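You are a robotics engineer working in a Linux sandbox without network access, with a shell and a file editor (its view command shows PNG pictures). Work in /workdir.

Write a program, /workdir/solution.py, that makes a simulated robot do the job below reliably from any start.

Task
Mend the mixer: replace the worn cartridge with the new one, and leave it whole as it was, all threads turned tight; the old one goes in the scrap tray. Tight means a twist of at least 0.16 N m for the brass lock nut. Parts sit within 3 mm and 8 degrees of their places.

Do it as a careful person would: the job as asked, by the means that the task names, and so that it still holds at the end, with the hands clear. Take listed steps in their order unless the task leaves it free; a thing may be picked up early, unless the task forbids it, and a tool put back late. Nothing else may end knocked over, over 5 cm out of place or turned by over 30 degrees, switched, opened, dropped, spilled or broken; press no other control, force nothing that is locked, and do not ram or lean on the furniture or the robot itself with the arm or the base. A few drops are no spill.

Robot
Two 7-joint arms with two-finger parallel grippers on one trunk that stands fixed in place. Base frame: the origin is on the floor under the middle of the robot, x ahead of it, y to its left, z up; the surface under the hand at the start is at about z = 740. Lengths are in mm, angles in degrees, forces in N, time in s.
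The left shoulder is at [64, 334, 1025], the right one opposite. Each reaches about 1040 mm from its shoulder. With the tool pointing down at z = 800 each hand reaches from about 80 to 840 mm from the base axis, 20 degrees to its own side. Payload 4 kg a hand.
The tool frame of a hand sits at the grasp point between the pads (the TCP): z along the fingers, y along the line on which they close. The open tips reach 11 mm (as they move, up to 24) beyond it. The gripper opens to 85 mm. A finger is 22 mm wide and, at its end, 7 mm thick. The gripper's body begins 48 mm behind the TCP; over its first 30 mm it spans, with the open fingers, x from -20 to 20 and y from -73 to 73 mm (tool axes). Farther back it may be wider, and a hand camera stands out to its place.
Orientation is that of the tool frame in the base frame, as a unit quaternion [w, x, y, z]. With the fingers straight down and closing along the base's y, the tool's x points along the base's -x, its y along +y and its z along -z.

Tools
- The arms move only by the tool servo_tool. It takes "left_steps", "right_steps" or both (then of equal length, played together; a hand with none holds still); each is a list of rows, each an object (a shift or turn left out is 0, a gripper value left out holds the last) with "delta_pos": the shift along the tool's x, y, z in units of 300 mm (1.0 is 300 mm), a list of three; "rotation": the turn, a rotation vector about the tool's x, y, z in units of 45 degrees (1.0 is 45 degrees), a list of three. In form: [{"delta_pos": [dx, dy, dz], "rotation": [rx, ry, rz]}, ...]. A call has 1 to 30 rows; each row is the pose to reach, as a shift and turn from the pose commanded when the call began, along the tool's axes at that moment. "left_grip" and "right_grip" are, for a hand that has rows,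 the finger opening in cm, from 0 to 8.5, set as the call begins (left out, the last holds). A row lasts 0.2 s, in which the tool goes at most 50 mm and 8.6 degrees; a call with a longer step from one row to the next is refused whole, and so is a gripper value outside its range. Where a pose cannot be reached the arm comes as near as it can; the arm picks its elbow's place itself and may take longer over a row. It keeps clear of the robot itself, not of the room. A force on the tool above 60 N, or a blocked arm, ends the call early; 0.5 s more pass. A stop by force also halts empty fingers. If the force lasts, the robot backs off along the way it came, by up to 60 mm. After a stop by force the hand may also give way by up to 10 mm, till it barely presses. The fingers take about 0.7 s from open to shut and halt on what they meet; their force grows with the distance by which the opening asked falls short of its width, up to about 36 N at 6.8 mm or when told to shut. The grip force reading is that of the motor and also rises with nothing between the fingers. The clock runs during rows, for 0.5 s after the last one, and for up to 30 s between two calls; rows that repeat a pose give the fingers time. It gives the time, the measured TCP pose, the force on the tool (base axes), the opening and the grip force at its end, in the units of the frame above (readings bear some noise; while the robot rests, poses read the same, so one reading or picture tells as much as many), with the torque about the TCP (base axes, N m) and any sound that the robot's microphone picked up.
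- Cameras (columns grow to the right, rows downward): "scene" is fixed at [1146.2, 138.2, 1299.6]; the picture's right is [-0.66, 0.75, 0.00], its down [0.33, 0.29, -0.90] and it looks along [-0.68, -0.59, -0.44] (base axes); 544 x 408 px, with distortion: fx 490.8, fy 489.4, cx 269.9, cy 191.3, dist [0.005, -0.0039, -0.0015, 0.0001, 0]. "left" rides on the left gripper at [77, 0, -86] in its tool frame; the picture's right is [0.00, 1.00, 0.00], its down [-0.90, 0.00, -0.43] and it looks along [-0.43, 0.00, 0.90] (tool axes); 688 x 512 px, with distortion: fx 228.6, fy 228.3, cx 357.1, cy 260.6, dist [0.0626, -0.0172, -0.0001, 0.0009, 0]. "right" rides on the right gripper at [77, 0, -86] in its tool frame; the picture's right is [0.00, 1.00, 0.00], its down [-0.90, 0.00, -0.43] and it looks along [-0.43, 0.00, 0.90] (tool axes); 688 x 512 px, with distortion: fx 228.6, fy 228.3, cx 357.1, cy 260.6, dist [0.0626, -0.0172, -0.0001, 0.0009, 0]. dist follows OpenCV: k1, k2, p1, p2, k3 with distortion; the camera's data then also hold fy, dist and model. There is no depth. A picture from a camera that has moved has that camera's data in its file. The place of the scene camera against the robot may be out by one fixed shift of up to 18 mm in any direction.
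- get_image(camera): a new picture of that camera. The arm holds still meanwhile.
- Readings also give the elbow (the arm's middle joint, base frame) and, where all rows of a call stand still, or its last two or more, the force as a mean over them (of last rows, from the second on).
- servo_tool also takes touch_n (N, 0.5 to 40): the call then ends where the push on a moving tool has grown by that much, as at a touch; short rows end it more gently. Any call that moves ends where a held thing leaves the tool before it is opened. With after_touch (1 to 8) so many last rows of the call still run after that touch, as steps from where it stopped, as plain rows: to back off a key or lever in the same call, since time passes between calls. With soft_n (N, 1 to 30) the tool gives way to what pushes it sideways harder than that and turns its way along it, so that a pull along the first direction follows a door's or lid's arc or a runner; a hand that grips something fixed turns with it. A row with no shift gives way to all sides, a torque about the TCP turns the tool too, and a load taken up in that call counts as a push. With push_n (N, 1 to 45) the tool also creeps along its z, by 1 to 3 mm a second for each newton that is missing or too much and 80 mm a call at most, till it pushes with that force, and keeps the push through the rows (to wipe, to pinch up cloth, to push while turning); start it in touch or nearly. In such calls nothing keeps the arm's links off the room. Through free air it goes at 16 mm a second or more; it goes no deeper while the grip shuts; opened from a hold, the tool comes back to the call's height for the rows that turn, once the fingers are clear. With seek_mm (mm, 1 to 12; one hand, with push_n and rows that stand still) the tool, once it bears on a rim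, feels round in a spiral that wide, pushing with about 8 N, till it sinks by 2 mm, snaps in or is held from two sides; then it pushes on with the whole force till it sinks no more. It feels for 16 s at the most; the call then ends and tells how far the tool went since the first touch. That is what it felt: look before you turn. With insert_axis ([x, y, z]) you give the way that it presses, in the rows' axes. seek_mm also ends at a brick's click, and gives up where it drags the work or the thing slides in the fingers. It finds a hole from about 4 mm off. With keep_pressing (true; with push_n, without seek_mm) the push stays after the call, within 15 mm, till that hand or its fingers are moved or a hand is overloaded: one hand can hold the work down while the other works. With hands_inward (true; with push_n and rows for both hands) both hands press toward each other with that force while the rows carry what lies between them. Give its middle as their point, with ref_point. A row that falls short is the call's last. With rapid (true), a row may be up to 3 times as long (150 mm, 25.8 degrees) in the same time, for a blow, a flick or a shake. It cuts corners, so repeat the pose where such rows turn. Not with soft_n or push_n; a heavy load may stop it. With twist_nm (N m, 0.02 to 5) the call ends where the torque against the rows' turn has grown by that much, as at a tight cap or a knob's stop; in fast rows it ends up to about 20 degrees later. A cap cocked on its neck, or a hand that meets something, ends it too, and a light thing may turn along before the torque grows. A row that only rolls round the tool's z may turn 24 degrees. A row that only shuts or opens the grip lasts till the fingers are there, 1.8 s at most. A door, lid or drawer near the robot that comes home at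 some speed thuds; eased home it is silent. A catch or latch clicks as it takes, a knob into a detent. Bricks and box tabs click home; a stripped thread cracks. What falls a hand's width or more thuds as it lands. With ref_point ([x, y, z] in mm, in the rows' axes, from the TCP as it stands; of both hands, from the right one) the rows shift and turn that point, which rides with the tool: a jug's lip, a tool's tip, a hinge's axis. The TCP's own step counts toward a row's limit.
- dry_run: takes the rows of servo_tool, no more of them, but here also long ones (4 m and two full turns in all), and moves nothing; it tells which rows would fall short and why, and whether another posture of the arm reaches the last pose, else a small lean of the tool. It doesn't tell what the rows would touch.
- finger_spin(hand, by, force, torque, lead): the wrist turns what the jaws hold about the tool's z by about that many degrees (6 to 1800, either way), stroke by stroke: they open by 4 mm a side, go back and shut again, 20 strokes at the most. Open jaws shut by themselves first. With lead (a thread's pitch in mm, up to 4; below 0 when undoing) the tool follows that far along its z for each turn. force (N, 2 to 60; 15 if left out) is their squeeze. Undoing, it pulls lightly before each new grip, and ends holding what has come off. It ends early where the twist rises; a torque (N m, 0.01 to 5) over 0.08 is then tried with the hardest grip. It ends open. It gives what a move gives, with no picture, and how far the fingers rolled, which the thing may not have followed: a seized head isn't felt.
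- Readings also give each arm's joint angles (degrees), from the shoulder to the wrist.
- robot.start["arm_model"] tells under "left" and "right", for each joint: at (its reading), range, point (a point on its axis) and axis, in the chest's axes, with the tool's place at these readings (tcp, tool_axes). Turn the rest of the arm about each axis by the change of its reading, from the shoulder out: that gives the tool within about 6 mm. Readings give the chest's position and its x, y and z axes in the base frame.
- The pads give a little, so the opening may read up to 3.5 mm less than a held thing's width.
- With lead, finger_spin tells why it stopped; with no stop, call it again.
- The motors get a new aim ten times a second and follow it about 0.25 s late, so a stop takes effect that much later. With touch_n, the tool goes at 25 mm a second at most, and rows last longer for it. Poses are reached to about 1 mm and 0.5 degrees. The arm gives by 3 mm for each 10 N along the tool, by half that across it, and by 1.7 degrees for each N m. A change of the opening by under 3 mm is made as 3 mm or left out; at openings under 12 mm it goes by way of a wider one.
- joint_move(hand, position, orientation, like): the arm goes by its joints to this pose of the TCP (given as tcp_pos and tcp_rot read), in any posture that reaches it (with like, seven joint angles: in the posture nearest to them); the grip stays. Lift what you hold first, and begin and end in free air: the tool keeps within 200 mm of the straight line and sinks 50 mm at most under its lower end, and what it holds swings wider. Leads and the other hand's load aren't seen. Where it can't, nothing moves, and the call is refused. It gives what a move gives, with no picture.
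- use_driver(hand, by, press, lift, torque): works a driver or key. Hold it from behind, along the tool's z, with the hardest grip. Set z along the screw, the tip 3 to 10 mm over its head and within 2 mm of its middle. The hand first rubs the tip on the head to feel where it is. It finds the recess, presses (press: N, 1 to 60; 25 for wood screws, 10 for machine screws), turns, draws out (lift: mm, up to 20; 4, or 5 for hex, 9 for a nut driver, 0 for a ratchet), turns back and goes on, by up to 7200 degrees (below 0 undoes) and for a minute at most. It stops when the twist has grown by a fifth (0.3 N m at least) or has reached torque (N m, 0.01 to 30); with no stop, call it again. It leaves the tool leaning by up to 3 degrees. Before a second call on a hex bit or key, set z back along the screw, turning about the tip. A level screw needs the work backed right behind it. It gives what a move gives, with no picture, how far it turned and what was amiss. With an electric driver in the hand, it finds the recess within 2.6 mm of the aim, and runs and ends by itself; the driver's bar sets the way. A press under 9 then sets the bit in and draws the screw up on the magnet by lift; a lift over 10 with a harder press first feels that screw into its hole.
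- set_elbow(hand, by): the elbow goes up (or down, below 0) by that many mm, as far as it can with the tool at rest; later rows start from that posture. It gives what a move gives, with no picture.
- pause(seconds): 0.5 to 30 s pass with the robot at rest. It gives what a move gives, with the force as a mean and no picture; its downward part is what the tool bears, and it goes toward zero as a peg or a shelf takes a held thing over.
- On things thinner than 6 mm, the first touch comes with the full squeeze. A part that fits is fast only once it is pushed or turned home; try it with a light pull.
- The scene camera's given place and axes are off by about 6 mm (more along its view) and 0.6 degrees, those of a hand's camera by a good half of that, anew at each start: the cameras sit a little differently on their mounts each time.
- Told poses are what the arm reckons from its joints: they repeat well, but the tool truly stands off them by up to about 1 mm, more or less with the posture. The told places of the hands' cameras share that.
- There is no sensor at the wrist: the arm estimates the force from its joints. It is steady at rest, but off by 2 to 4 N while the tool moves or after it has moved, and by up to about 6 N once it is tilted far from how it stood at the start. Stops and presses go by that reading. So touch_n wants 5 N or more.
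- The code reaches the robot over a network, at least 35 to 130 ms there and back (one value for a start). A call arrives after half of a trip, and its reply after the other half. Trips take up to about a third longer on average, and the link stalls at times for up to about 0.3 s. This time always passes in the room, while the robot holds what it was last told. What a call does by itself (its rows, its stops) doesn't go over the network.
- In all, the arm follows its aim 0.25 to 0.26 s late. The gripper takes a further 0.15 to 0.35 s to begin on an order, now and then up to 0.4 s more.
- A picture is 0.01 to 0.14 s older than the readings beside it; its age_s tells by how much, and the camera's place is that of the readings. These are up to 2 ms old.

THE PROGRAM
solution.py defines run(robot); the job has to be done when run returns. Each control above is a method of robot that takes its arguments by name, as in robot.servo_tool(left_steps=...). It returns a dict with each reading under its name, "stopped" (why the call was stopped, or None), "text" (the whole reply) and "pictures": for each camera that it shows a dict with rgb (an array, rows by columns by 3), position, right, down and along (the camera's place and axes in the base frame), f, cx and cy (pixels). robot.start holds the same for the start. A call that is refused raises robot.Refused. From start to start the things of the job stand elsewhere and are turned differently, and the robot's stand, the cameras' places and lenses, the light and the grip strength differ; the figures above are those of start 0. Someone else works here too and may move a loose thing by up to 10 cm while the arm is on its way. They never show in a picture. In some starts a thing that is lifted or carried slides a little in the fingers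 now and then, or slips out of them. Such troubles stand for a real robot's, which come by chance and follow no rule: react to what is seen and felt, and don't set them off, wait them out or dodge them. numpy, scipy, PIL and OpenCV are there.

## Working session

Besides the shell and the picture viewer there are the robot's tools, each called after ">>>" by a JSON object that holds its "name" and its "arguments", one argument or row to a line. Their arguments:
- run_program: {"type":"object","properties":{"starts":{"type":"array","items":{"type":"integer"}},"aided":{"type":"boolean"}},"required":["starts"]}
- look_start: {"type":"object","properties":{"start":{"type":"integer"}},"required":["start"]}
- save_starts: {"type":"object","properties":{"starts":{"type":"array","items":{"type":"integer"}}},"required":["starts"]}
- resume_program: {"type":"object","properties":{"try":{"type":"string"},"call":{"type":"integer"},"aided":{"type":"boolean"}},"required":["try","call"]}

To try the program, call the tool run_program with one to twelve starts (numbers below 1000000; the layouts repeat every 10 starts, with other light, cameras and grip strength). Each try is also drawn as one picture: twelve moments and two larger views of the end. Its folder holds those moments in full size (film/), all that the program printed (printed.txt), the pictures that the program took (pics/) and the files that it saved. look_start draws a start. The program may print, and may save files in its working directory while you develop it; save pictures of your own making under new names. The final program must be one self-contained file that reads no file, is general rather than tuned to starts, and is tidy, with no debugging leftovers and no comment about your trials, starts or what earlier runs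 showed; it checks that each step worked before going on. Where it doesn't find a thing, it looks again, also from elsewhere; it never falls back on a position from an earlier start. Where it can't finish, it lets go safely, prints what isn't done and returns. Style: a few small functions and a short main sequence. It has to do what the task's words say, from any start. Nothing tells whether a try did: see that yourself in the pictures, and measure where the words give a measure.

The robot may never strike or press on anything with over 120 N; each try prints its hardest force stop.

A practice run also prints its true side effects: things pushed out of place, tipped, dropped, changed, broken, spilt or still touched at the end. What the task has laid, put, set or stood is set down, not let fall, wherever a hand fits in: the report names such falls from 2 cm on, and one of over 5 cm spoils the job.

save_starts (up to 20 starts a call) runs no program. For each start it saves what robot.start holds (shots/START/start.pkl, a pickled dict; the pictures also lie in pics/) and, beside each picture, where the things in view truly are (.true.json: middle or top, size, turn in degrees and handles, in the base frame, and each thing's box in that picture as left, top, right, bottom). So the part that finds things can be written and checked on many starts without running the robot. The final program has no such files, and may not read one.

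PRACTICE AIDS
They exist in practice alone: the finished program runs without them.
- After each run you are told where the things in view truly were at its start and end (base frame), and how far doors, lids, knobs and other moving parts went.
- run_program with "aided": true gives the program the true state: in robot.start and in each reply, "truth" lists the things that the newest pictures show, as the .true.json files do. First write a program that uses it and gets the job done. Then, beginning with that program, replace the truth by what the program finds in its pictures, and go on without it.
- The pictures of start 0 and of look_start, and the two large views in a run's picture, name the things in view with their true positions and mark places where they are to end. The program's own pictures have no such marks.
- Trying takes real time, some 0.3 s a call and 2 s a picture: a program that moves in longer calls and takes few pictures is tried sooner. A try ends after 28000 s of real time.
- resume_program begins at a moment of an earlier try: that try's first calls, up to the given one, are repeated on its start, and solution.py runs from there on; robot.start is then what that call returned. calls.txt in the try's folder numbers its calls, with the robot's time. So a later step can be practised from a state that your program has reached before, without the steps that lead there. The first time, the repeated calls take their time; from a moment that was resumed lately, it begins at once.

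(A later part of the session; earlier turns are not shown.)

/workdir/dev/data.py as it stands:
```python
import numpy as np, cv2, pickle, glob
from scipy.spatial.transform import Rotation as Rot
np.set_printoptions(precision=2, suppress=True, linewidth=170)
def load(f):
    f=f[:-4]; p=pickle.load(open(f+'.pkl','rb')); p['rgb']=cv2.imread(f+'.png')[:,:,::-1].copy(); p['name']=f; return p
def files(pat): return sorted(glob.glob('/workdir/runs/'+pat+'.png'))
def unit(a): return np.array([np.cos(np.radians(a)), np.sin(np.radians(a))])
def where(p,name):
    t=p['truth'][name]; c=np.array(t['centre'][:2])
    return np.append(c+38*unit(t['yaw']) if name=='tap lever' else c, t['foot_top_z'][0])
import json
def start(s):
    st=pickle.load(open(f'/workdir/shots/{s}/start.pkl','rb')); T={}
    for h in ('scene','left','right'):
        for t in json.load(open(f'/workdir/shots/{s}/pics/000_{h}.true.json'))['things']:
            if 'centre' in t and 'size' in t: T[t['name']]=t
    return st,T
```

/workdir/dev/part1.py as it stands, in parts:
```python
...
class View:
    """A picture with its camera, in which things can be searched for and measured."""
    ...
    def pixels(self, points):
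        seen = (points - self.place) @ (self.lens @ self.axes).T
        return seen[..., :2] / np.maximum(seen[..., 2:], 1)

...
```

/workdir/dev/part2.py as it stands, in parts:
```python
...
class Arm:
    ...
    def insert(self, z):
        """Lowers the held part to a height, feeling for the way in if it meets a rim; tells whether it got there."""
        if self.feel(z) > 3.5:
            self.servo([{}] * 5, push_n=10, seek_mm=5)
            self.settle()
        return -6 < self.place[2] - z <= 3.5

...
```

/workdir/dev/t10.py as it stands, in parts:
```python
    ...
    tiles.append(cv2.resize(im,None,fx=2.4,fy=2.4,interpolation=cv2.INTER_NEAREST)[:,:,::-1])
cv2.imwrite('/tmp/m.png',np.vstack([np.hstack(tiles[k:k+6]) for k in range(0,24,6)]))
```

>>> {"name": "run_program", "arguments": {
  "starts": [40,41,52,53,44,45,46,47],
  "aided": true
}}

```text
start 40: the program ran to its end; ended at 318 s after 149 calls; force stops 0; side effects: none; picture: runs/026_start40/film.png
truly, at the start (base frame, mm): new cartridge middle [477.0, -357.0, 796.0], turned -7.0 degrees; tap lever middle [699.0, -320.0, 913.0], turned -135.0 degrees; chrome shroud middle [672.0, -347.0, 877.0], turned -135.0 degrees; scrap tray top [465.0, -513.0, 755.0], turned 30.0 degrees; scrap tray middle [465.0, -513.0, 763.0], turned -150.0 degrees; blue work board middle [662.0, -294.0, 745.0], turned -135.0 degrees; mixer tap body middle [699.0, -321.0, 809.0], turned -135.0 degrees
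truly, at the end (base frame, mm): new cartridge middle [477.0, -357.0, 796.0], turned -7.0 degrees; thrust ring middle [673.0, -347.0, 888.0], turned -138.0 degrees; tap lever middle [589.0, -232.0, 763.0], turned -90.0 degrees; brass lock nut middle [673.0, -355.0, 896.0], turned -48.0 degrees; chrome shroud middle [667.0, -285.0, 787.0], turned -139.0 degrees; worn cartridge middle [673.0, -347.0, 873.0], turned -137.0 degrees; scrap tray top [465.0, -513.0, 755.0], turned 30.0 degrees; mixer tap body middle [699.0, -321.0, 809.0], turned -135.0 degrees; blue work board middle [662.0, -294.0, 745.0], turned -135.0 degrees; mixer leaflet middle [859.0, -600.0, 873.0], turned -151.0 degrees; scrap tray middle [465.0, -513.0, 763.0], turned -150.0 degrees
J [ -11   50  -22   59   17   73 -143] {'right_grip': 0.0}  
[293.4] release<lift_off r [ 672.1 -347.6  899.5] yaw 45.3 F [ 2.7  0.  -0.9] T -0.03 open 68.1 J [ -11   50  -22   59   17   73 -143] {'right_grip': 6.8}  
[294.8] rise<travel r [ 672.  -347.   977.8] yaw 45.3 F [ 2.6 -1.2 -0.3] T -0.10 open 68.1 J [ -11   47  -24   50   17   85 -142]   
[296.5] travel<hover r [ 661.9 -190.7  977.5] yaw 60.0 F [ 1.3 -1.9 -0.3] T -0.19 open 70.8 J [   4   49  -26   48   19   86 -142] {'right_grip': 7.0}  
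[298.1] travel<hover r [ 662.2 -190.8  838.1] yaw 60.0 F [ 0.  -1.  -0.4] T -0.02 open 70.8 J [   2   55  -24   62   21   67 -146]   
[298.1] look v025_locate_pick
      . search lock nut r150 [ 662.  -193.   750.4   57.7    0. ] 1.00 ERR [ 0.  -2.  -0.6] tilt 0.0 
      . fit lock nut [ 661.9 -191.4  750.4   57.7    0. ] from [ 662.  -193.   750.4   57.7    0. ] c 0.94 ERR [-0.1 -0.4 -0.6] tilt 0.0 
[301.5] pick<run r [ 662.  -191.2  788.8] yaw 60.0 F [ 1.8 -1.1  0.8] T -0.12 open 70.8 J [   2   59  -24   64   22   62 -146] {'touch_n': 10}  
[303.3] grasp<pick r [ 662.2 -191.4  788.8] yaw 60.0 F [ 0.9 -1.6  0.9] T -0.14 open 46.7 J [   2   59  -24   64   22   61 -146] {'right_grip': 0.0}  
[304.7] pick<run r [ 662.1 -190.8  818.5] yaw 60.0 F [ 1.1 -0.2 -0.6] T -0.08 open 46.7 J [   2   56  -24   63   21   65 -146]   
[306.5] rise<_drop r [ 661.7 -190.7  977.3] yaw 60.0 F [ 2.7 -1.2 -2.9] T -0.11 open 46.7 J [   4   49  -25   48   18   86 -142]   
[308.0] _drop<run r [ 669.3 -311.3  977.4] yaw 60.0 F [ 2.4  0.5 -2.1] T -0.09 open 46.7 J [  -8   47  -26   51   19   85 -132]   
[309.4] _drop<run r [ 678.5 -451.2  977.4] yaw 60.0 F [ 1.6 -0.5  1.3] T -0.01 open 56.4 J [ -20   51  -25   43   19   89 -118] {'right_grip': 5.6}  
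[312.1] travel<_drop r [ 672.2 -345.8 1017.3] yaw 135.2 F [ 1.3  0.6 -0.6] T -0.11 open 85.1 J [-14  49 -39  43  29  94 -56] {'right_grip': 8.5}  
        TRUE brass lock nut [673.0, -355.0, 896.0] yaw -48.0 tilt 27 [863.0, 930.0]
[312.1] look v026__drop_run
DROP lock nut        on way   from [24.2 27.5] z 977 dir -131 -> [-4.4 -5.9] z [863.0, 930.0] tilt 27 yaw -48.0
[315.5] travel<_closeups r [ 672.5 -354.4  977.1] yaw 45.8 F [ 1.5 -0.7  0.2] T -0.13 open 70.4 J [ -11   47  -22   50   16   85 -140] {'right_grip': 7.0}  
[315.5] look v027__closeups_run
[318.2] travel<_closeups r [ 673.1 -355.2  977. ] yaw 117.1 F [1.4 0.5 0.8] T -0.18 open 70.4 J [-15  50 -36  49  26  88 -74] {'right_grip': 7.0}  
[318.2] look v028__closeups_run
STAYS on tap

start 41: the program ran to its end; ended at 374 s after 187 calls; force stops 0; side effects: mixer worn was dropped, not set down; mixer nut was dropped, not set down; mixer lever was dropped, not set down; mixer cartridge was dropped, not set down; picture: runs/026_start41/film.png
truly, at the start (base frame, mm): new cartridge middle [399.0, 22.0, 796.0], turned -100.0 degrees; tap lever middle [521.0, 218.0, 913.0], turned -90.0 degrees; chrome shroud middle [521.0, 180.0, 877.0], turned -90.0 degrees; scrap tray top [514.0, -68.0, 755.0], turned -134.0 degrees; scrap tray middle [514.0, -68.0, 763.0], turned 46.0 degrees; mixer tap body middle [521.0, 217.0, 809.0], turned -90.0 degrees; blue work board middle [476.0, 210.0, 745.0], turned -90.0 degrees
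truly, at the end (base frame, mm): new cartridge middle [363.0, 130.0, 769.0], turned 155.0 degrees; thrust ring middle [504.0, 217.0, 780.0], turned 163.0 degrees; tap lever middle [623.0, 231.0, 758.0], turned 67.0 degrees; brass lock nut middle [425.0, 258.0, 775.0], turned -142.0 degrees; chrome shroud middle [366.0, 263.0, 778.0], turned 117.0 degrees; worn cartridge middle [519.0, 112.0, 808.0], turned -90.0 degrees; scrap tray top [514.0, -68.0, 755.0], turned -134.0 degrees; blue work board middle [476.0, 210.0, 745.0], turned -90.0 degrees; mixer tap body middle [521.0, 218.0, 809.0], turned -90.0 degrees; scrap tray middle [514.0, -68.0, 763.0], turned 46.0 degrees; mixer leaflet middle [815.0, 155.0, 873.0], turned -96.0 degrees
<hover l [401.2  16.3 887.1] yaw -89.5 F [-1.2  1.1 -0.3] T -0.02 open 57.4 J [ 84  48  73  98 -49  72 -89]   
[345.7] look v036_locate_pick
      . search new cartridge r150 [399.   20.  751.1 -89.9   0. ] 0.92 ERR [-0.  -2.   0.1] tilt 0.0 
      . fit new cartridge [399.9  23.3 751.1 -89.9   0. ] from [399.   20.  751.1 -89.9   0. ] c 0.64 ERR [0.9 1.3 0.1] tilt 0.0 
[347.4] travel<pick l [400.2  23.1 887.4] yaw -89.5 F [-0.9 -0.6  0.7] T -0.05 open 57.4 J [ 84  48  73 100 -48  71 -88]   
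[350.9] pick<take l [399.6  23.1 818.3] yaw -89.5 F [0.7 0.6 0.1] T 0.10 open 57.4 J [ 81  54  68 104 -56  64 -84] {'touch_n': 10}  
[352.8] grasp<pick l [399.6  23.1 818.5] yaw -89.5 F [0.4 0.4 0.6] T 0.09 open 34.4 J [ 81  54  68 104 -56  64 -84] {'left_grip': 0.0}  
[354.1] pick<take l [399.8  23.4 848.3] yaw -89.5 F [-1.   1.2 -0.7] T -0.05 open 34.4 J [ 82  51  70 102 -52  67 -86]   
[355.7] rise<_drop l [400.1  23.8 978.1] yaw -89.5 F [-0.1  1.  -0.9] T -0.10 open 34.4 J [ 86  41  79  91 -41  82 -94]   
[357.3] _drop<run l [477.6 125.4 977.7] yaw -89.7 F [-1.4  0.4 -1.5] T -0.02 open 34.4 J [ 68  41  76  90 -40  81 -80]   
[358.7] _drop<run l [562.5 236.6 976.7] yaw -89.8 F [-0.5 -0.3 -0.2] T 0.06 open 43.1 J [ 46  44  70  80 -41  84 -68] {'left_grip': 4.3}  
[359.7] rise<travel l [562.6 237.1 978.2] yaw -89.7 F [-1.2  0.4  0.1] T -0.01 open 43.1 J [ 46  44  70  80 -41  84 -68]   
[362.8] travel<_drop l [ 499.1  152.7 1018.6] yaw -179.3 F [ 0.8  0.5 -0.5] T 0.02 open 85.2 J [ 54  29  52  83 -23  79  -2] {'left_grip': 8.5}  
        TRUE new cartridge [363.0, 130.0, 769.0] yaw 155.0 tilt 90 [746.0, 791.0]
[362.8] look v037__drop_run
DROP new cartridge   on way   from [-56.4  43.6] z 978 dir -38 -> [-51.  158.2] z [746.0, 791.0] tilt 90 yaw 155.0
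[367.3] travel<_closeups l [363.6 129.6 977.9] yaw 41.1 F [-1.2  0.4  0.5] T 0.06 open 57.4 J [ 51  12  21 107  -4  62 111] {'left_grip': 5.7}  
[368.9] travel<_closeups l [362.8 130.3 840.6] yaw 40.7 F [ 0.   0.5 -0.4] T 0.10 open 57.4 J [ 47  26  18 120 -14  36 120]   
[368.9] look v038__closeups_run
[370.6] rise<travel l [363.3 130.  978. ] yaw 40.9 F [-1.3  1.4 -0.8] T -0.03 open 57.4 J [ 50  12  20 107  -5  62 111]   
[372.4] travel<_closeups l [363.3 129.3 978.2] yaw 80.2 F [-0.9  1.7 -0.3] T -0.02 open 57.4 J [ 56  12  28 107  -7  62  74] {'left_grip': 5.7}  
[373.9] travel<_closeups l [362.6 130.6 840.7] yaw 80.0 F [-0.4 -0.7 -1. ] T 0.08 open 57.4 J [ 51  26  23 120 -17  37  84]   
[373.9] look v039__closeups_run

start 52: the program ran to its end; ended at 395 s after 202 calls; force stops 0; side effects: mixer shroud is still touched; mixer worn was dropped, not set down; mixer nut was dropped, not set down; mixer cartridge was dropped, not set down; mixer lever was dropped, not set down; picture: runs/026_start52/film.png
truly, at the start (base frame, mm): new cartridge middle [397.0, -87.0, 796.0], turned -63.0 degrees; tap lever middle [521.0, 218.0, 913.0], turned -90.0 degrees; chrome shroud middle [521.0, 180.0, 877.0], turned -90.0 degrees; scrap tray top [496.0, -120.0, 755.0], turned 90.0 degrees; scrap tray middle [496.0, -120.0, 763.0], turned -90.0 degrees; mixer tap body middle [521.0, 217.0, 809.0], turned -90.0 degrees; blue work board middle [476.0, 210.0, 745.0], turned -90.0 degrees
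truly, at the end (base frame, mm): new cartridge middle [375.0, -54.0, 769.0], turned -58.0 degrees; thrust ring middle [477.0, 240.0, 767.0], turned -91.0 degrees; tap lever middle [349.0, 297.0, 763.0], turned -102.0 degrees; brass lock nut middle [408.0, 184.0, 775.0], turned 81.0 degrees; chrome shroud middle [40.0, 118.0, 166.0], turned -131.0 degrees; worn cartridge middle [595.0, -4.0, 769.0], turned 46.0 degrees; scrap tray top [496.0, -120.0, 755.0], turned 90.0 degrees; scrap tray middle [496.0, -120.0, 763.0], turned -90.0 degrees; mixer tap body middle [521.0, 217.0, 809.0], turned -90.0 degrees; blue work board middle [476.0, 210.0, 745.0], turned -90.0 degrees; mixer leaflet middle [760.0, 119.0, 873.0], turned -85.0 degrees
ver l [391.  -94.3 885.8] yaw 90.3 F [-1.7  0.9 -0.1] T 0.05 open 57.1 J [ 64  40  21  81 -15  62  50]   
[369.3] look v036_locate_pick
      . search new cartridge r150 [396.7 -85.7 750.7  85.2   0. ] 0.99 ERR [-0.3  1.3 -0.3] tilt 0.0 
      . fit new cartridge [396.3 -86.2 750.7  85.2   0. ] from [396.7 -85.7 750.7  85.2   0. ] c 0.61 ERR [-0.7  0.8 -0.3] tilt 0.0 
[370.9] travel<pick l [395.9 -86.9 886.1] yaw 90.3 F [-1.2  0.5 -2.2] T 0.08 open 57.1 J [ 63  40  21  82 -15  62  50]   
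[374.4] pick<take l [396.  -86.5 818.2] yaw 90.3 F [0.8 1.5 0.4] T 0.06 open 57.1 J [ 63  45  20  86 -18  52  52] {'touch_n': 10}  
[375.8] grasp<pick l [396.2 -86.4 818.2] yaw 90.3 F [1.1 1.6 0.6] T 0.06 open 34.7 J [ 63  45  20  86 -18  52  52] {'left_grip': 0.0}  
[377.1] pick<take l [396.1 -86.2 848. ] yaw 90.3 F [ 0.6  2.  -2.2] T 0.10 open 34.7 J [ 63  42  20  84 -16  56  52]   
[378.7] rise<_drop l [396.5 -85.6 977.6] yaw 90.3 F [ 1.2  1.6 -0.8] T -0.03 open 34.7 J [ 64  34  24  73 -13  75  49]   
[379.6] _drop<run l [406.8 -64.2 978.3] yaw 90.1 F [ 1.   1.4 -1.4] T 0.07 open 34.7 J [ 62  33  23  76 -13  73  52]   
[380.9] _drop<run l [465.7  63.5 977. ] yaw 90.0 F [-0.2  1.1  0.2] T 0.02 open 43.5 J [ 49  28  25  85 -12  70  68] {'left_grip': 4.3}  ['heard: thud']
[381.9] rise<travel l [465.9  63.1 977.3] yaw 90.0 F [-0.8  0.8  0.4] T 0.02 open 43.5 J [ 49  28  25  85 -12  70  68]   
[385.0] travel<_drop l [ 421.5  -32.9 1018. ] yaw -179.8 F [0.9 1.8 0.3] T 0.12 open 85.3 J [ 71  33  46  74 -24  82 -26] {'left_grip': 8.5}  
        TRUE new cartridge [375.0, -54.0, 769.0] yaw -58.0 tilt 90 [750.0, 787.0]
[385.0] look v037__drop_run
DROP new cartridge   on way   from [-245.1  114.1] z 978 dir -25 -> [-235.   145.7] z [750.0, 787.0] tilt 90 yaw -58.0
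[387.1] travel<_closeups l [375.4 -54.2 977.4] yaw 136.0 F [0.6 1.6 0.5] T 0.13 open 57.1 J [ 72  31  35  82 -18  73   9] {'left_grip': 5.7}  
[388.9] travel<_closeups l [375.  -54.  837.4] yaw 136.1 F [ 1.1  0.5 -0.7] T -0.02 open 57.1 J [ 69  41  31  94 -25  53  14]   
[388.9] look v038__closeups_run
[390.8] rise<travel l [374.2 -54.4 978.2] yaw 136.1 F [ 2.1  2.2 -0.8] T 0.07 open 57.1 J [ 72  31  35  82 -18  72   9]   
[392.7] travel<_closeups l [374.9 -53.9 977.7] yaw 175.8 F [ 0.1  2.7 -0.9] T 0.04 open 57.1 J [ 77  33  45  83 -24  74 -26] {'left_grip': 5.7}  
[394.4] travel<_closeups l [374.7 -53.3 836.8] yaw 175.5 F [1.  1.  0.2] T 0.03 open 57.1 J [ 74  43  39  94 -32  55 -19]   
[394.4] look v039__closeups_run

start 53: the program ran to its end; ended at 476 s after 230 calls; force stops 0; side effects: mixer nut on the floor; mixer shroud on the floor; mixer lever on the floor; mixer worn was dropped, not set down; mixer nut was dropped, not set down; mixer cartridge was dropped, not set down; picture: runs/026_start53/film.png
truly, at the start (base frame, mm): new cartridge middle [576.0, -145.0, 796.0], turned 130.0 degrees; tap lever middle [571.0, 68.0, 913.0], turned -90.0 degrees; chrome shroud middle [571.0, 30.0, 877.0], turned -90.0 degrees; scrap tray top [546.0, -270.0, 755.0], turned 90.0 degrees; mixer tap body middle [571.0, 67.0, 809.0], turned -90.0 degrees
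truly, at the end (base frame, mm): new cartridge middle [573.0, -140.0, 769.0], turned -180.0 degrees; thrust ring middle [519.0, 67.0, 767.0], turned -75.0 degrees; chrome shroud middle [-270.0, -17.0, 27.0], turned 8.0 degrees; worn cartridge middle [515.0, 4.0, 781.0], turned -128.0 degrees; scrap tray top [546.0, -270.0, 755.0], turned 90.0 degrees; scrap tray middle [546.0, -270.0, 763.0], turned -90.0 degrees; mixer tap body middle [571.0, 67.0, 809.0], turned -90.0 degrees; blue work board middle [526.0, 60.0, 745.0], turned -90.0 degrees; mixer leaflet middle [862.0, 66.0, 873.0], turned -75.0 degrees
5__closeups_run
[451.1] travel<hover r [ 577.1 -148.   977.8] yaw -90.0 F [-1.3  1.   0.5] T 0.10 open 57.7 J [  4  39 -31  68  19  78  57] {'right_grip': 5.7}  
[452.5] travel<hover r [ 576.8 -146.9  886.1] yaw -89.8 F [0.2 0.9 0.6] T -0.02 open 57.7 J [  3  44 -30  77  23  65  54]   
[452.5] look v046_locate_pick
      . search new cartridge r150 [ 575.  -147.7  750.7  -92.     0. ] 0.98 ERR [-1.  -2.7 -0.3] tilt 0.0 
      . fit new cartridge [ 575.9 -144.6  750.7  -92.     0. ] from [ 575.  -147.7  750.7  -92.     0. ] c 0.68 ERR [-0.1  0.4 -0.3] tilt 0.0 
[454.2] travel<pick r [ 575.9 -144.4  886.6] yaw -89.8 F [ 0.8 -0.1 -0.7] T -0.04 open 57.7 J [  4  44 -30  77  23  65  54]   
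[457.8] pick<take r [ 576.5 -144.2  818. ] yaw -89.8 F [-0.2  0.  -0.3] T 0.08 open 57.7 J [  4  49 -28  81  25  56  52] {'touch_n': 10}  
[459.5] grasp<pick r [ 576.4 -144.2  818.3] yaw -89.8 F [-0.5  0.1  0.1] T 0.04 open 34.7 J [  4  49 -28  81  25  56  52] {'right_grip': 0.0}  
[460.9] pick<take r [ 576.1 -144.2  848.1] yaw -89.8 F [ 0.  -0.5 -3.5] T -0.15 open 34.7 J [  4  47 -29  80  24  60  53]   
[462.4] rise<_drop r [ 575.6 -144.   977.5] yaw -89.9 F [-0.9  0.3 -1.1] T 0.11 open 34.7 J [  4  39 -31  69  20  77  56]   
[463.4] _drop<run r [ 575.9 -141.4  977. ] yaw -89.9 F [-1.   0.7 -1.8] T 0.12 open 34.7 J [  4  39 -31  69  20  77  56]   
[464.8] _drop<run r [571.2  -1.6 977.2] yaw -90.0 F [ 0.5 -0.7 -0.6] T 0.02 open 43.7 J [ 22  47 -29  52  21  85  46] {'right_grip': 4.3}  ['heard: thud']
[465.8] rise<travel r [571.5  -1.4 978.2] yaw -90.0 F [-0.6  0.1 -1.1] T -0.17 open 43.7 J [ 21  48 -29  51  21  86  46]   
[469.0] travel<_drop r [ 575.4 -105.9 1018.4] yaw 180.0 F [ 0.8  0.8 -1.2] T 0.04 open 84.8 J [ 18  37 -12  60   6  83 -28] {'right_grip': 8.5}  
        TRUE new cartridge [573.0, -140.0, 769.0] yaw -180.0 tilt 90 [744.0, 793.0]
[469.0] look v047__drop_run
DROP new cartridge   on way   from [-170.    -4.9] z 977 dir 2 -> [-169.   -2.] z [744.0, 793.0] tilt 90 yaw -180.0
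[473.2] travel<_closeups r [ 573.5 -140.   977.7] yaw -55.5 F [-0.4  1.3 -1.1] T 0.12 open 56.8 J [  0  41 -40  69  26  79  86] {'right_grip': 5.7}  
[474.8] travel<_closeups r [ 572.5 -139.7  842.4] yaw -55.7 F [ 0.   0.3 -1.4] T 0.09 open 56.8 J [  1  49 -36  81  30  60  82]   
[474.8] look v048__closeups_run
[476.2] travel<_closeups r [ 573.3 -139.9  843.1] yaw -66.5 F [-0.8 -0.6 -1. ] T -0.09 open 56.8 J [  2  48 -33  80  28  60  73] {'right_grip': 5.7}  
[476.2] look v049__closeups_run

start 44: the program ran to its end; ended at 289 s after 140 calls; force stops 0; side effects: mixer lever on the floor; mixer worn was dropped, not set down; mixer cartridge was dropped, not set down; mixer nut was dropped, not set down; mixer lever was dropped, not set down; picture: runs/026_start44/film.png
truly, at the start (base frame, mm): new cartridge middle [357.0, -45.0, 796.0], turned -102.0 degrees; tap lever middle [521.0, 218.0, 913.0], turned -90.0 degrees; chrome shroud middle [521.0, 180.0, 877.0], turned -90.0 degrees; scrap tray top [496.0, -120.0, 755.0], turned 90.0 degrees; scrap tray middle [496.0, -120.0, 763.0], turned -90.0 degrees; mixer tap body middle [521.0, 217.0, 809.0], turned -90.0 degrees; blue work board middle [476.0, 210.0, 745.0], turned -90.0 degrees
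truly, at the end (base frame, mm): new cartridge middle [474.0, 116.0, 808.0], turned -93.0 degrees; thrust ring middle [463.0, 256.0, 767.0], turned -91.0 degrees; tap lever middle [-180.0, 528.0, 12.0], turned 24.0 degrees; brass lock nut middle [405.0, 241.0, 775.0], turned -91.0 degrees; chrome shroud middle [199.0, 27.0, 70.0], turned -53.0 degrees; worn cartridge middle [514.0, 22.0, 769.0], turned -14.0 degrees; scrap tray top [496.0, -120.0, 755.0], turned 90.0 degrees; mixer tap body middle [521.0, 217.0, 809.0], turned -90.0 degrees; blue work board middle [476.0, 210.0, 745.0], turned -90.0 degrees; scrap tray middle [496.0, -120.0, 763.0], turned -90.0 degrees; mixer leaflet middle [816.0, 155.0, 873.0], turned -90.0 degrees
J [ 37  44   6  81  -4  55 137] {'left_grip': 5.7}  
[258.6] look v025__closeups_run
[260.4] rise<travel l [514.2  22.2 978.7] yaw 12.1 F [-0.5 -0.7  1.3] T -0.24 open 56.7 J [ 37  35   6  69  -4  75 137]   
[263.2] travel<hover l [356.2 -46.  977.6] yaw 90.6 F [0.5 0.  1.3] T -0.17 open 56.7 J [ 67  27  24  86 -11  69  48] {'left_grip': 5.7}  
[264.6] travel<hover l [355.7 -46.  886.3] yaw 90.5 F [-1.5  0.3  0.6] T -0.11 open 56.7 J [ 66  33  22  94 -14  55  50]   
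[264.6] look v026_locate_pick
      . search new cartridge r150 [357.3 -44.  750.8  87.5   0. ] 0.93 ERR [ 0.3  1.  -0.2] tilt 0.0 
      . fit new cartridge [356.4 -44.1 750.8  87.5   0. ] from [357.3 -44.  750.8  87.5   0. ] c 0.63 ERR [-0.6  0.9 -0.2] tilt 0.0 
[266.1] travel<pick l [357.  -44.4 886.7] yaw 90.5 F [ 0.  -0.6  0.3] T -0.15 open 56.7 J [ 66  33  22  95 -14  55  51]   
[269.7] pick<take l [356.4 -43.8 817.8] yaw 90.5 F [-0.3 -2.2  0.2] T -0.13 open 56.7 J [ 64  39  19  99 -17  45  53] {'touch_n': 10}  
[271.1] grasp<pick l [356.5 -43.9 818.2] yaw 90.5 F [ 0.1 -2.1  1.3] T -0.08 open 34.5 J [ 64  39  19  99 -17  45  53] {'left_grip': 0.0}  
[272.5] pick<take l [356.8 -43.5 847.6] yaw 90.5 F [ 0.6 -0.1  0.5] T -0.06 open 34.5 J [ 64  36  20  97 -15  49  51]   
[274.1] rise<_drop l [356.8 -43.8 978.5] yaw 90.5 F [-1.  -0.2 -0.1] T -0.22 open 34.5 J [ 66  27  23  86 -11  69  48]   
[275.8] _drop<run l [447.   80.5 977.3] yaw 90.5 F [-0.4 -1.1  0.6] T -0.17 open 34.5 J [ 50  25  26  90 -11  68  67]   
[277.2] _drop<run l [529.4 192.8 977.2] yaw 90.5 F [ 0.6 -0.5  1.1] T -0.07 open 43.2 J [ 33  29  27  84 -14  71  85] {'left_grip': 4.3}  ['heard: thud']
[278.2] rise<travel l [529.1 193.6 977.6] yaw 90.5 F [0.7 0.1 1.6] T -0.07 open 43.2 J [ 33  29  27  84 -13  71  85]   
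[281.4] travel<_drop l [ 468.1  108.4 1018.6] yaw -179.3 F [ 1.1 -0.6  1.6] T -0.06 open 84.9 J [ 60  27  50  85 -21  78 -10] {'left_grip': 8.5}  
        TRUE new cartridge [474.0, 116.0, 808.0] yaw -93.0 tilt 0 [763.0, 854.0]
[281.4] look v027__drop_run
DROP new cartridge   on way   from [-99.6  74.5] z 978 dir -37 -> [-64.   47.3] z [763.0, 854.0] tilt 0 yaw -93.0
[283.9] travel<_closeups l [473.5 116.1 978. ] yaw 119.9 F [-0.5 -1.7  1.4] T 0.03 open 56.7 J [ 50  27  34  88 -15  70  47] {'left_grip': 5.7}  
[283.9] look v028__closeups_run
[288.7] travel<_closeups l [473.6 115.7 977.8] yaw -90.9 F [ 0.7 -1.6  1.6] T -0.03 open 56.7 J [ 69  39  72  90 -37  79 -82] {'left_grip': 5.7}  
[288.7] look v029__closeups_run

start 45: the program ran to its end; ended at 321 s after 154 calls; force stops 0; side effects: mixer worn was dropped, not set down; mixer nut was dropped, not set down; mixer cartridge was dropped, not set down; mixer lever was dropped, not set down; picture: runs/026_start45/film.png
truly, at the start (base frame, mm): new cartridge middle [667.0, -71.0, 796.0], turned -177.0 degrees; tap lever middle [621.0, 118.0, 913.0], turned -90.0 degrees; chrome shroud middle [621.0, 80.0, 877.0], turned -90.0 degrees; scrap tray top [460.0, -76.0, 755.0], turned 96.0 degrees; scrap tray middle [460.0, -76.0, 763.0], turned -84.0 degrees; mixer tap body middle [621.0, 117.0, 809.0], turned -90.0 degrees; blue work board middle [576.0, 110.0, 745.0], turned -90.0 degrees
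truly, at the end (base frame, mm): new cartridge middle [854.0, -191.0, 758.0], turned 142.0 degrees; thrust ring middle [548.0, 199.0, 755.0], turned 151.0 degrees; tap lever middle [443.0, 229.0, 763.0], turned -97.0 degrees; brass lock nut middle [506.0, 79.0, 775.0], turned -89.0 degrees; chrome shroud middle [482.0, 173.0, 785.0], turned -124.0 degrees; worn cartridge middle [577.0, 104.0, 781.0], turned 177.0 degrees; scrap tray top [460.0, -76.0, 755.0], turned 96.0 degrees; mixer tap body middle [621.0, 118.0, 809.0], turned -90.0 degrees; blue work board middle [576.0, 110.0, 745.0], turned -90.0 degrees; scrap tray middle [460.0, -76.0, 763.0], turned -84.0 degrees; mixer leaflet middle [929.0, 13.0, 873.0], turned -72.0 degrees
t_grip': 5.7}  
        TRUE new cartridge [593.0, -81.0, 796.0] yaw -178.0 tilt 0 [751.0, 842.0]
[292.4] look v030_locate_park
      . search new cartridge r150 [591.7 -81.3 750.5 -90.1   0. ] 0.97 ERR [-1.3 -0.3 -0.5] tilt 0.0 
      . fit new cartridge [591.8 -79.  750.5 -90.1   0. ] from [591.7 -81.3 750.5 -90.1   0. ] c 0.72 ERR [-1.2  2.  -0.5] tilt 0.0 
[294.4] rise<switch r [591.2 -79.7 978. ] yaw -90.2 F [-1.   0.2  1. ] T -0.07 open 57.6 J [ 17  43 -18  58  12  81  57]   
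[297.9] rest<switch r [ 337.2 -455.2 1108.7] yaw -99.9 F [1.1 0.1 0.4] T 0.01 open 85.2 J [-28  -1  -4  96   0  85 105] {'right_grip': 8.5}  
[302.4] travel<hover l [591.5 -79.4 976. ] yaw 90.4 F [-0.7 -2.1  0.2] T -0.03 open 57.3 J [38 59  0 23  0 98 52] {'left_grip': 5.7}  
[303.8] travel<hover l [591.7 -79.  885.4] yaw 90.4 F [ 0.  -1.9  0.3] T 0.04 open 57.3 J [38 59  0 40  0 81 52]   
[303.8] look v031_locate_pick
      . search new cartridge r150 [593.8 -79.  750.5  88.2   0. ] 1.00 ERR [ 0.8  2.  -0.5] tilt 0.0 
      . fit new cartridge [593.7 -79.7 750.5  88.2   0. ] from [593.8 -79.  750.5  88.2   0. ] c 0.62 ERR [ 0.7  1.3 -0.5] tilt 0.0 
[305.4] travel<pick l [593.9 -80.  885.5] yaw 89.9 F [ 0.6 -2.   0. ] T -0.02 open 57.3 J [37 59  0 39  0 82 53]   
[309.0] pick<use l [593.5 -79.3 817.4] yaw 89.9 F [-0.1 -1.4  1.4] T -0.06 open 57.3 J [37 62  0 45  0 73 52] {'touch_n': 10}  
[310.9] grasp<pick l [593.4 -79.4 817.9] yaw 89.9 F [ 0.2 -0.9  1.4] T -0.03 open 34.8 J [37 62  0 45  0 73 52] {'left_grip': 0.0}  
[312.2] pick<use l [593.4 -79.7 847.7] yaw 89.9 F [ 0.1 -1.4 -1.9] T -0.07 open 34.8 J [37 61 -1 43  1 77 52]   
[313.9] rise<_drop l [594.  -79.  977.3] yaw 89.8 F [ 0.9 -1.5 -0.8] T 0.02 open 34.8 J [37 59 -1 22  0 99 53]   
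[314.9] _drop<run l [599.1 -47.9 976.5] yaw 89.8 F [ 0.5 -1.9 -0.2] T 0.12 open 34.8 J [34 55 -1 31  1 94 55]   
[316.3] _drop<run l [622.3  89.8 976.6] yaw 89.8 F [ 0.4 -2.1  0.1] T 0.08 open 43.5 J [23 45  0 51  0 84 67] {'left_grip': 4.3}  ['heard: thud']
[317.3] rise<travel l [623.3  89.6 978.1] yaw 89.8 F [ 0.6 -1.1  0.5] T 0.06 open 43.5 J [23 45  0 51  0 84 67]   
[320.4] travel<_drop l [ 606.2  -14.3 1017.3] yaw -179.5 F [ 0.5 -0.3  1.2] T -0.02 open 85.2 J [ 36  53  16  29 -12  99 -29] {'left_grip': 8.5}  
        TRUE new cartridge [854.0, -191.0, 758.0] yaw 142.0 tilt 90 [736.0, 779.0]
[320.4] look v032__drop_run
DROP new cartridge   on way   from [-129.2   23. ] z 977 dir -10 -> [-272.3 -231.6] z [736.0, 779.0] tilt 90 yaw 142.0

start 46: the program ran to its end; ended at 473 s after 238 calls; force stops 0; side effects: mixer worn on the floor; mixer nut on the floor; mixer shroud on the floor; mixer worn was dropped, not set down; mixer lever was dropped, not set down; mixer nut was dropped, not set down; picture: runs/026_start46/film.png
truly, at the start (base frame, mm): new cartridge middle [375.0, -446.0, 796.0], turned 24.0 degrees; tap lever middle [593.0, -426.0, 913.0], turned -135.0 degrees; chrome shroud middle [566.0, -453.0, 877.0], turned -135.0 degrees; scrap tray top [336.0, -648.0, 755.0], turned 45.0 degrees; scrap tray middle [336.0, -648.0, 763.0], turned -135.0 degrees; mixer tap body middle [593.0, -427.0, 809.0], turned -135.0 degrees; blue work board middle [556.0, -400.0, 745.0], turned -135.0 degrees
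truly, at the end (base frame, mm): new cartridge middle [445.0, -436.0, 768.0], turned 111.0 degrees; thrust ring middle [409.0, -436.0, 768.0], turned 32.0 degrees; tap lever middle [529.0, -398.0, 773.0], turned 171.0 degrees; chrome shroud middle [193.0, -204.0, 24.0], turned 124.0 degrees; scrap tray top [336.0, -648.0, 755.0], turned 45.0 degrees; mixer tap body middle [593.0, -427.0, 809.0], turned -135.0 degrees; blue work board middle [556.0, -400.0, 745.0], turned -135.0 degrees; scrap tray middle [336.0, -648.0, 763.0], turned -135.0 degrees; mixer leaflet middle [781.0, -668.0, 873.0], turned -140.0 degrees
227.   997.9] yaw -134.4 F [-0.9 -1.   1. ] T 0.10 open 80.0 J [  3  62 -44  19  39 104  29] {'right_grip': 8.0}  
[451.6] travel<hover r [ 370.8 -448.4  977.8] yaw -134.4 F [ 0.7 -0.1  1.7] T 0.17 open 57.3 J [-75  20 -70 110  21  64  43] {'right_grip': 5.7}  
[453.0] travel<hover r [ 370.7 -449.2  887.3] yaw -134.4 F [ 0.  -1.4  1. ] T 0.14 open 57.3 J [-64  28 -58 119  32  50  33]   
[453.0] look v056_locate_pick
      . search new cartridge r150 [ 373.  -448.7  750.9 -133.7    0. ] 0.86 ERR [-2.  -2.7 -0.1] tilt 0.0 
      . fit new cartridge [ 375.8 -445.8  750.9 -133.7    0. ] from [ 373.  -448.7  750.9 -133.7    0. ] c 0.66 ERR [ 0.8  0.2 -0.1] tilt 0.0 
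[454.5] travel<pick r [ 375.6 -446.   887.4] yaw -134.4 F [-1.  -1.3  0.9] T 0.20 open 57.3 J [-63  29 -58 119  32  50  32]   
[458.1] pick<take r [ 375.9 -446.5  818.2] yaw -134.4 F [-0.4 -1.1  0.5] T 0.42 open 57.3 J [-55  36 -48 124  44  39  22] {'touch_n': 10}  
[459.4] grasp<pick r [ 375.7 -446.4  818.3] yaw -134.8 F [ 0.1 -0.4  1.3] T 0.27 open 34.7 J [-55  36 -48 124  43  39  22] {'right_grip': 0.0}  
[460.7] pick<take r [ 376.  -446.2  848.3] yaw -134.8 F [ 0.3 -0.6 -0.5] T 0.18 open 34.7 J [-58  32 -52 122  38  44  26]   
[462.3] rise<_drop r [ 376.3 -445.4  977.8] yaw -134.8 F [ 0.2  0.1 -0.3] T 0.05 open 34.7 J [-73  21 -69 109  22  65  41]   
[463.6] _drop<run r [ 474.1 -450.   977.6] yaw -134.8 F [ 0.1 -0.7  0.3] T 0.29 open 34.7 J [-54  32 -59  93  28  71  35]   
[465.0] _drop<run r [ 614.5 -456.3  977.5] yaw -134.8 F [-1.3 -1.2  0.2] T 0.24 open 43.7 J [-35  48 -52  62  36  85  36] {'right_grip': 4.3}  
[468.1] travel<_drop r [ 508.3 -450.9 1017.5] yaw 135.7 F [-0.8 -0.3  0.8] T 0.24 open 85.0 J [-38  26 -35  83  16  75 -43] {'right_grip': 8.5}  
        TRUE new cartridge [445.0, -436.0, 768.0] yaw 111.0 tilt 90 [747.0, 789.0]
        TRUE thrust ring [409.0, -436.0, 768.0] yaw 32.0 tilt 90 [744.0, 792.0]
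        TRUE tap lever [529.0, -398.0, 773.0] yaw 171.0 tilt 100 [750.0, 796.0]
[468.1] look v057__drop_run
DROP new cartridge   on way   from [-62.   68.4] z 978 dir -48 -> [-72.5  99. ] z [747.0, 789.0] tilt 90 yaw 111.0
[471.0] travel<_closeups r [ 444.4 -436.   977.8] yaw -149.7 F [-0.2 -1.2  1.1] T 0.12 open 57.3 J [-55  26 -57 100  23  67  22] {'right_grip': 5.7}  
[471.0] look v058__closeups_run
[472.8] travel<_closeups r [ 444.8 -435.7  977.8] yaw -123.8 F [-0.1 -1.8  0.9] T 0.23 open 57.3 J [-59  29 -64  99  28  70  43] {'right_grip': 5.7}  
[472.8] look v059__closeups_run

start 47: the program ran to its end; ended at 156 s after 73 calls; force stops 0; side effects: none; picture: runs/026_start47/film.png
truly, at the start (base frame, mm): new cartridge middle [585.0, -61.0, 796.0], turned -37.0 degrees; tap lever middle [621.0, 118.0, 913.0], turned -90.0 degrees; chrome shroud middle [621.0, 80.0, 877.0], turned -90.0 degrees; scrap tray top [572.0, -189.0, 755.0], turned -180.0 degrees; scrap tray middle [572.0, -189.0, 763.0], turned 0.0 degrees; mixer tap body middle [621.0, 117.0, 809.0], turned -90.0 degrees; blue work board middle [576.0, 110.0, 745.0], turned -90.0 degrees
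truly, at the end (base frame, mm): new cartridge middle [585.0, -61.0, 796.0], turned -37.0 degrees; tap lever middle [198.0, 23.0, 62.0], turned -95.0 degrees; brass lock nut middle [621.0, 80.0, 875.0], turned -90.0 degrees; chrome shroud middle [605.0, 96.0, 908.0], turned -119.0 degrees; worn cartridge middle [620.0, 80.0, 872.0], turned -90.0 degrees; scrap tray top [572.0, -189.0, 755.0], turned -180.0 degrees; mixer tap body middle [621.0, 117.0, 809.0], turned -90.0 degrees; blue work board middle [576.0, 110.0, 745.0], turned -90.0 degrees; mixer leaflet middle [898.0, 79.0, 873.0], turned -95.0 degrees; scrap tray middle [572.0, -189.0, 763.0], turned 0.0 degrees

[124.3] travel<hover l [544.6 143.3 977.7] yaw -106.0 F [ 0.5  1.5 -1. ] T -0.08 open 75.9 J [ 30  31  15  77  -8  72 -88] {'left_grip': 7.5}  
[126.2] travel<hover l [522.7 160.5 977.4] yaw -59.6 F [ 0.2  0.8 -0.1] T 0.02 open 75.9 J [  36   29   25   83  -12   70 -130] {'left_grip': 7.5}  
[127.8] travel<hover l [522.6 161.4 843.5] yaw -59.3 F [-1.2  1.7  0.3] T 0.07 open 75.9 J [  34   38   22   94  -17   51 -126]   
[127.8] look v014_locate_pick
      . search shroud r150 [523.  161.  750.8 -59.4   0. ] 0.87 ERR [ 0.   0.  -0.2] tilt 0.0 
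      . fit shroud [523.8 160.4 750.8 -59.4   0. ] from [523.  161.  750.8 -59.4   0. ] c 0.97 ERR [ 0.8 -0.6 -0.2] tilt 0.0 
[129.4] travel<pick l [524.  160.6 843.8] yaw -59.3 F [-1.2  1.9  0. ] T 0.01 open 75.9 J [  34   38   22   94  -17   51 -126]   
[132.4] pick<run l [524.  160.  790.6] yaw -59.3 F [-0.9  2.1  0.4] T -0.14 open 75.9 J [  33   44   20   96  -20   44 -124] {'touch_n': 10}  
[134.5] grasp<pick l [524.1 159.9 790.9] yaw -59.3 F [-1.   2.2  0.4] T -0.15 open 52.4 J [  33   44   20   96  -20   44 -124] {'left_grip': 0.0}  
[135.9] pick<run l [523.4 161.  820.6] yaw -59.3 F [ 0.2  0.7 -1.4] T -0.07 open 52.4 J [  34   41   21   95  -18   48 -125]   
[137.7] rise<_drop l [523.9 160.6 978. ] yaw -59.3 F [-1.1  1.7 -0.8] T -0.06 open 52.4 J [  36   29   26   83  -13   71 -130]   
[139.0] _drop<run l [569.3 123.1 977.5] yaw -59.2 F [-0.7  2.  -1.2] T 0.05 open 52.4 J [  35   37   25   70  -15   77 -132]   
[140.8] _drop<run l [676.3  33.2 977.4] yaw -59.2 F [-1.1  2.3 -0.2] T -0.12 open 61.2 J [  28   65   23   10  -21  106 -144] {'left_grip': 6.1}  
[141.8] rise<travel l [668.1  38.3 979.6] yaw -59.3 F [-0.9  1.3 -2.8] T 0.05 open 61.2 J [  29   60   23   20  -20  101 -142]   
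[145.8] travel<_drop l [ 597.1  100.4 1018.1] yaw -179.8 F [ 0.5  0.8 -0.7] T -0.17 open 85.1 J [ 24  40   2  54  -2  86 -22] {'left_grip': 8.5}  
        TRUE chrome shroud [605.0, 96.0, 908.0] yaw -119.0 tilt 44 [867.0, 950.0]
[145.8] look v015__drop_run
DROP shroud          on way   from [43.8 52. ] z 978 dir -130 -> [16.6 16.6] z [867.0, 950.0] tilt 44 yaw -119.0
[150.7] travel<_closeups l [605.   96.3 977.2] yaw 24.1 F [-1.1  1.3 -1.1] T -0.09 open 75.2 J [ 10  46 -31  56  22  83 120] {'left_grip': 7.5}  
[150.7] look v016__closeups_run
[155.7] travel<_closeups l [605.4  95.9 977.8] yaw 178.5 F [-1.3  1.8  0. ] T -0.11 open 75.2 J [ 24  42   2  56  -2  81 -20] {'left_grip': 7.5}  
[155.7] look v017__closeups_run
STAYS on tap
```

```bash
cd /workdir; for r in runs/026*; do echo "# $r"; grep -h -E '^(DROP|STUCK|STAYS)' $r/printed.txt | cut -c1-150; done
```

```text
# runs/026_start40
DROP lever           on way   from [ 0.1 45.5] z 977 dir 90 -> [ 23.7 140.4] z [751.0, 776.0] tilt 180 yaw -90.0
DROP shroud          on way   from [46.5 52.7] z 977 dir 48 -> [ 92.4 106.1] z [751.0, 799.0] tilt 0 yaw -135.0
DROP shroud          on way   from [81.8 94. ] z 977 dir -131 -> [40.9 47.5] z [763.0, 811.0] tilt 0 yaw -139.0
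DROP lock nut        over tap from [0.2 0.1] z 932 dir -45 -> [0.3 0.3] z [862.0, 904.0] tilt 0 yaw -97.0
DROP lock nut        on way   from [57.  64.2] z 978 dir 48 -> [103.2 117.6] z [751.0, 793.0] tilt 0 yaw -41.0
DROP lock nut        on way   from [24.2 27.5] z 977 dir -131 -> [-4.4 -5.9] z [863.0, 930.0] tilt 27 yaw -48.0
STAYS on tap
# runs/026_start41
DROP lever           over tap from [0.  0.2] z 964 dir -90 -> [  49.4 -101.1] z [732.0, 785.0] tilt 33 yaw 67.0
DROP shroud          over tap from [ 0.1 -0.1] z 930 dir -90 -> [-0.9  0.1] z [854.0, 902.0] tilt 0 yaw -90.0
DROP shroud          on way   from [6.2 9.9] z 978 dir 58 -> [ 40.9 115.4] z [751.0, 804.0] tilt 90 yaw -90.0
DROP lock nut        over tap from [0. 0.] z 969 dir -90 -> [-1.8 -0.2] z [862.0, 904.0] tilt 0 yaw -75.0
DROP lock nut        on way   from [10.4 10.5] z 978 dir 45 -> [76.5 95.1] z [746.0, 802.0] tilt 90 yaw -142.0
DROP thrust ring     on way   from [60.4 43.7] z 978 dir 36 -> [190.9  17.4] z [751.0, 760.0] tilt 0 yaw -85.0
DROP thrust ring     on way   from [40.4  3.9] z 978 dir -175 -> [34.9 16.5] z [760.0, 800.0] tilt 90 yaw 163.0
DROP worn cartridge  on way   from [-9.8  0.3] z 978 dir 179 -> [-70.    2.3] z [763.0, 854.0] tilt 0 yaw -90.0
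DROP new cartridge   on way   from [-56.4  43.6] z 978 dir -38 -> [-51.  158.2] z [746.0, 791.0] tilt 90 yaw 155.0
# runs/026_start44
DROP lever           on way   from [47.3 70.3] z 978 dir 56 -> [350.9 698.4] z [0.0, 25.0] tilt 180 yaw 24.0
STUCK the left hand did not get where it was sent
DROP shroud          on way   from [2.  3.3] z 978 dir 58 -> [-152.4  321.9] z [46.0, 94.0] tilt 0 yaw -53.0
STUCK the left hand did not get where it was sent
DROP lock nut        on way   from [23.3 31. ] z 978 dir 53 -> [ 61.1 115.6] z [743.0, 807.0] tilt 90 yaw -91.0
DROP thrust ring     on way   from [28.4 22. ] z 978 dir 38 -> [76. 57.] z [763.0, 772.0] tilt 0 yaw -91.0
DROP worn cartridge  on way   from [-170.2   15.7] z 978 dir 175 -> [-158.4    8.2] z [748.0, 789.0] tilt 90 yaw -14.0
DROP new cartridge   on way   from [-99.6  74.5] z 978 dir -37 -> [-64.   47.3] z [763.0, 854.0] tilt 0 yaw -93.0
# runs/026_start45
DROP lever           on way   from [66.3 79.1] z 977 dir 50 -> [148.8 177.9] z [751.0, 776.0] tilt 180 yaw -96.0
DROP shroud          on way   from [34. 40.] z 977 dir 50 -> [ 93.2 138.9] z [743.0, 828.0] tilt 136 yaw -123.0
DROP lock nut        on way   from [0.  8.9] z 977 dir 90 -> [ -1.5 115.5] z [743.0, 806.0] tilt 90 yaw -89.0
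DROP thrust ring     on way   from [44.5 30.3] z 977 dir 34 -> [118.3  73. ] z [751.0, 760.0] tilt 180 yaw 151.0
DROP worn cartridge  on way   from [-7.6  8.2] z 977 dir 133 -> [23.4 44.7] z [763.0, 798.0] tilt 90 yaw 176.0
DROP new cartridge   on way   from [-129.2   23. ] z 977 dir -10 -> [-272.3 -231.6] z [736.0, 779.0] tilt 90 yaw 142.0
# runs/026_start46
DROP lever           on way   from [ 0.2 18.9] z 978 dir 90 -> [10.9 63.7] z [750.0, 793.0] tilt 90 yaw 173.0
DROP shroud          on way   from [ 0.7 96.9] z 978 dir 89 -> [  5.4 162.1] z [751.0, 799.0] tilt 0 yaw -142.0
DROP shroud          on way   from [  3.8 112.3] z 978 dir -92 -> [ 9.4 53.7] z [774.0, 831.0] tilt 7 yaw -150.0
DROP lock nut        on way   from [  0.5 109.3] z 978 dir 90 -> [0.2 0.8] z [854.0, 896.0] tilt 0 yaw -135.0
STUCK the lock nut was not found standing on the board within reach
DROP thrust ring     on way   from [-2.2 20.4] z 978 dir 96 -> [-98.9 122.1] z [744.0, 792.0] tilt 90 yaw 20.0
DROP worn cartridge  over tap from [-0.  -0.2] z 972 dir -45 -> [-0.5  0.1] z [827.0, 918.0] tilt 0 yaw -134.0
STUCK the worn cartridge was not found standing on the board within reach
DROP new cartridge   on way   from [-62.   68.4] z 978 dir -48 -> [-72.5  99. ] z [747.0, 789.0] tilt 90 yaw 111.0
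# runs/026_start47
DROP lever           on way   from [78.  92.1] z 978 dir 50 -> [-53.6 424.4] z [33.0, 90.0] tilt 90 yaw -95.0
STUCK the left hand did not get where it was sent
DROP shroud          on way   from [42.  50.3] z 978 dir 50 -> [82.1 98.6] z [751.0, 799.0] tilt 0 yaw -90.0
DROP shroud          on way   from [43.8 52. ] z 978 dir -130 -> [16.6 16.6] z [867.0, 950.0] tilt 44 yaw -119.0
STAYS on tap
# runs/026_start52
DROP lever           on way   from [57.  85.2] z 978 dir 56 -> [116.8 170.4] z [751.0, 776.0] tilt 180 yaw -102.0
DROP shroud          over tap from [-0.2  0.2] z 930 dir -90 -> [-0.7 -0.4] z [854.0, 902.0] tilt 0 yaw -89.0
DROP shroud          on way   from [-1.1  6. ] z 978 dir 99 -> [-62.1 480.3] z [129.0, 203.0] tilt 90 yaw -131.0
DROP lock nut        over tap from [ 0.  -0.1] z 959 dir -90 -> [-1.3 -0.8] z [862.0, 904.0] tilt 0 yaw -53.0
DROP lock nut        on way   from [ 0.  40.7] z 978 dir 90 -> [-0.  94.1] z [751.0, 793.0] tilt 0 yaw -57.0
DROP lock nut        on way   from [ 0.3 36.4] z 978 dir -90 -> [-0.9 -0.9] z [862.0, 904.0] tilt 0 yaw -65.0
DROP lock nut        on way   from [0.1 2.9] z 978 dir 90 -> [  3.  112.2] z [746.0, 804.0] tilt 90 yaw 81.0
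DROP thrust ring     on way   from [14.4 17.7] z 978 dir 51 -> [59.  42.8] z [763.0, 772.0] tilt 0 yaw -91.0
DROP worn cartridge  on way   from [-109.4    9.6] z 978 dir 175 -> [-185.4  -74.4] z [748.0, 789.0] tilt 90 yaw 46.0
DROP new cartridge   on way   from [-245.1  114.1] z 978 dir -25 -> [-235.   145.7] z [750.0, 787.0] tilt 90 yaw -58.0
# runs/026_start53
DROP lever           on way   from [-0.2 58.9] z 978 dir 90 -> [130.8 251.9] z [-13.0, 45.0] tilt 90 yaw -45.0
DROP shroud          on way   from [-1.7 10.1] z 977 dir 99 -> [ -8.2 116.6] z [751.0, 804.0] tilt 90 yaw -90.0
DROP lock nut        on way   from [-45.6  61.1] z 977 dir 127 -> [-83.3 114.6] z [751.0, 793.0] tilt 0 yaw -60.0
DROP lock nut        on way   from [-44.9  62.3] z 978 dir -54 -> [-82.7 114.9] z [751.0, 793.0] tilt 0 yaw -60.0
STUCK the lock nut was not found standing on the board within reach
DROP thrust ring     over tap from [-0.1 -0.1] z 966 dir -90 -> [ 1.  -0.4] z [883.0, 892.0] tilt 0 yaw -90.0
DROP thrust ring     over tap from [-0.1 -0.2] z 937 dir -90 -> [ 1.2 -0.5] z [883.0, 892.0] tilt 0 yaw -90.0
DROP thrust ring     on way   from [41.1 71. ] z 978 dir 60 -> [ 81.  138.6] z [751.0, 760.0] tilt 0 yaw -91.0
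DROP thrust ring     on way   from [ 61.6 107.6] z 977 dir -120 -> [38.2 51.6] z [763.0, 772.0] tilt 0 yaw -75.0
DROP worn cartridge  on way   from [-33.6   2.8] z 978 dir 175 -> [-24.9  55.8] z [756.0, 805.0] tilt 90 yaw -128.0
DROP new cartridge   on way   from [-170.    -4.9] z 977 dir 2 -> [-169.   -2.] z [744.0, 793.0] tilt 90 yaw -180.0
```

```bash
cd /workdir; python - <<'E'
import sys; sys.path.insert(0,'dev')
from data import *
from part1 import *
tiles=[]
for f in files('026*/v*closeups*'):
    p=load(f); v=View(p)
    c=[(np.linalg.norm(np.array(t['centre'][:2])-p['tcp'][:2]),n,t) for n,t in p['truth'].items() if n.split()[-1] in('lever','shroud','nut','ring','cartridge')]
    d,n,t=min(c,key=lambda a:a[0])
    if t['tilt']<6: continue
    x,y=v.pixels(np.array(t['centre'])).astype(int)
    im=np.pad(p['rgb'],((90,90),(90,90),(0,0)))[y:y+150,x+15:x+165]
    im=cv2.resize(im,None,fx=1.6,fy=1.6,interpolation=cv2.INTER_CUBIC)[:,:,::-1].copy()
    cv2.putText(im,f[23:30]+' '+n.split()[-1][:6]+' %d z%d'%(t['tilt'],p['tcp'][2]),(2,12),0,0.42,(0,255,255),1); tiles.append(im)
print(len(tiles))
while len(tiles)%8: tiles.append(tiles[0]*0)
cv2.imwrite('/tmp/m.png',np.vstack([np.hstack(tiles[i:i+8]) for i in range(0,len(tiles),8)]))
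E
```

```text
52
```

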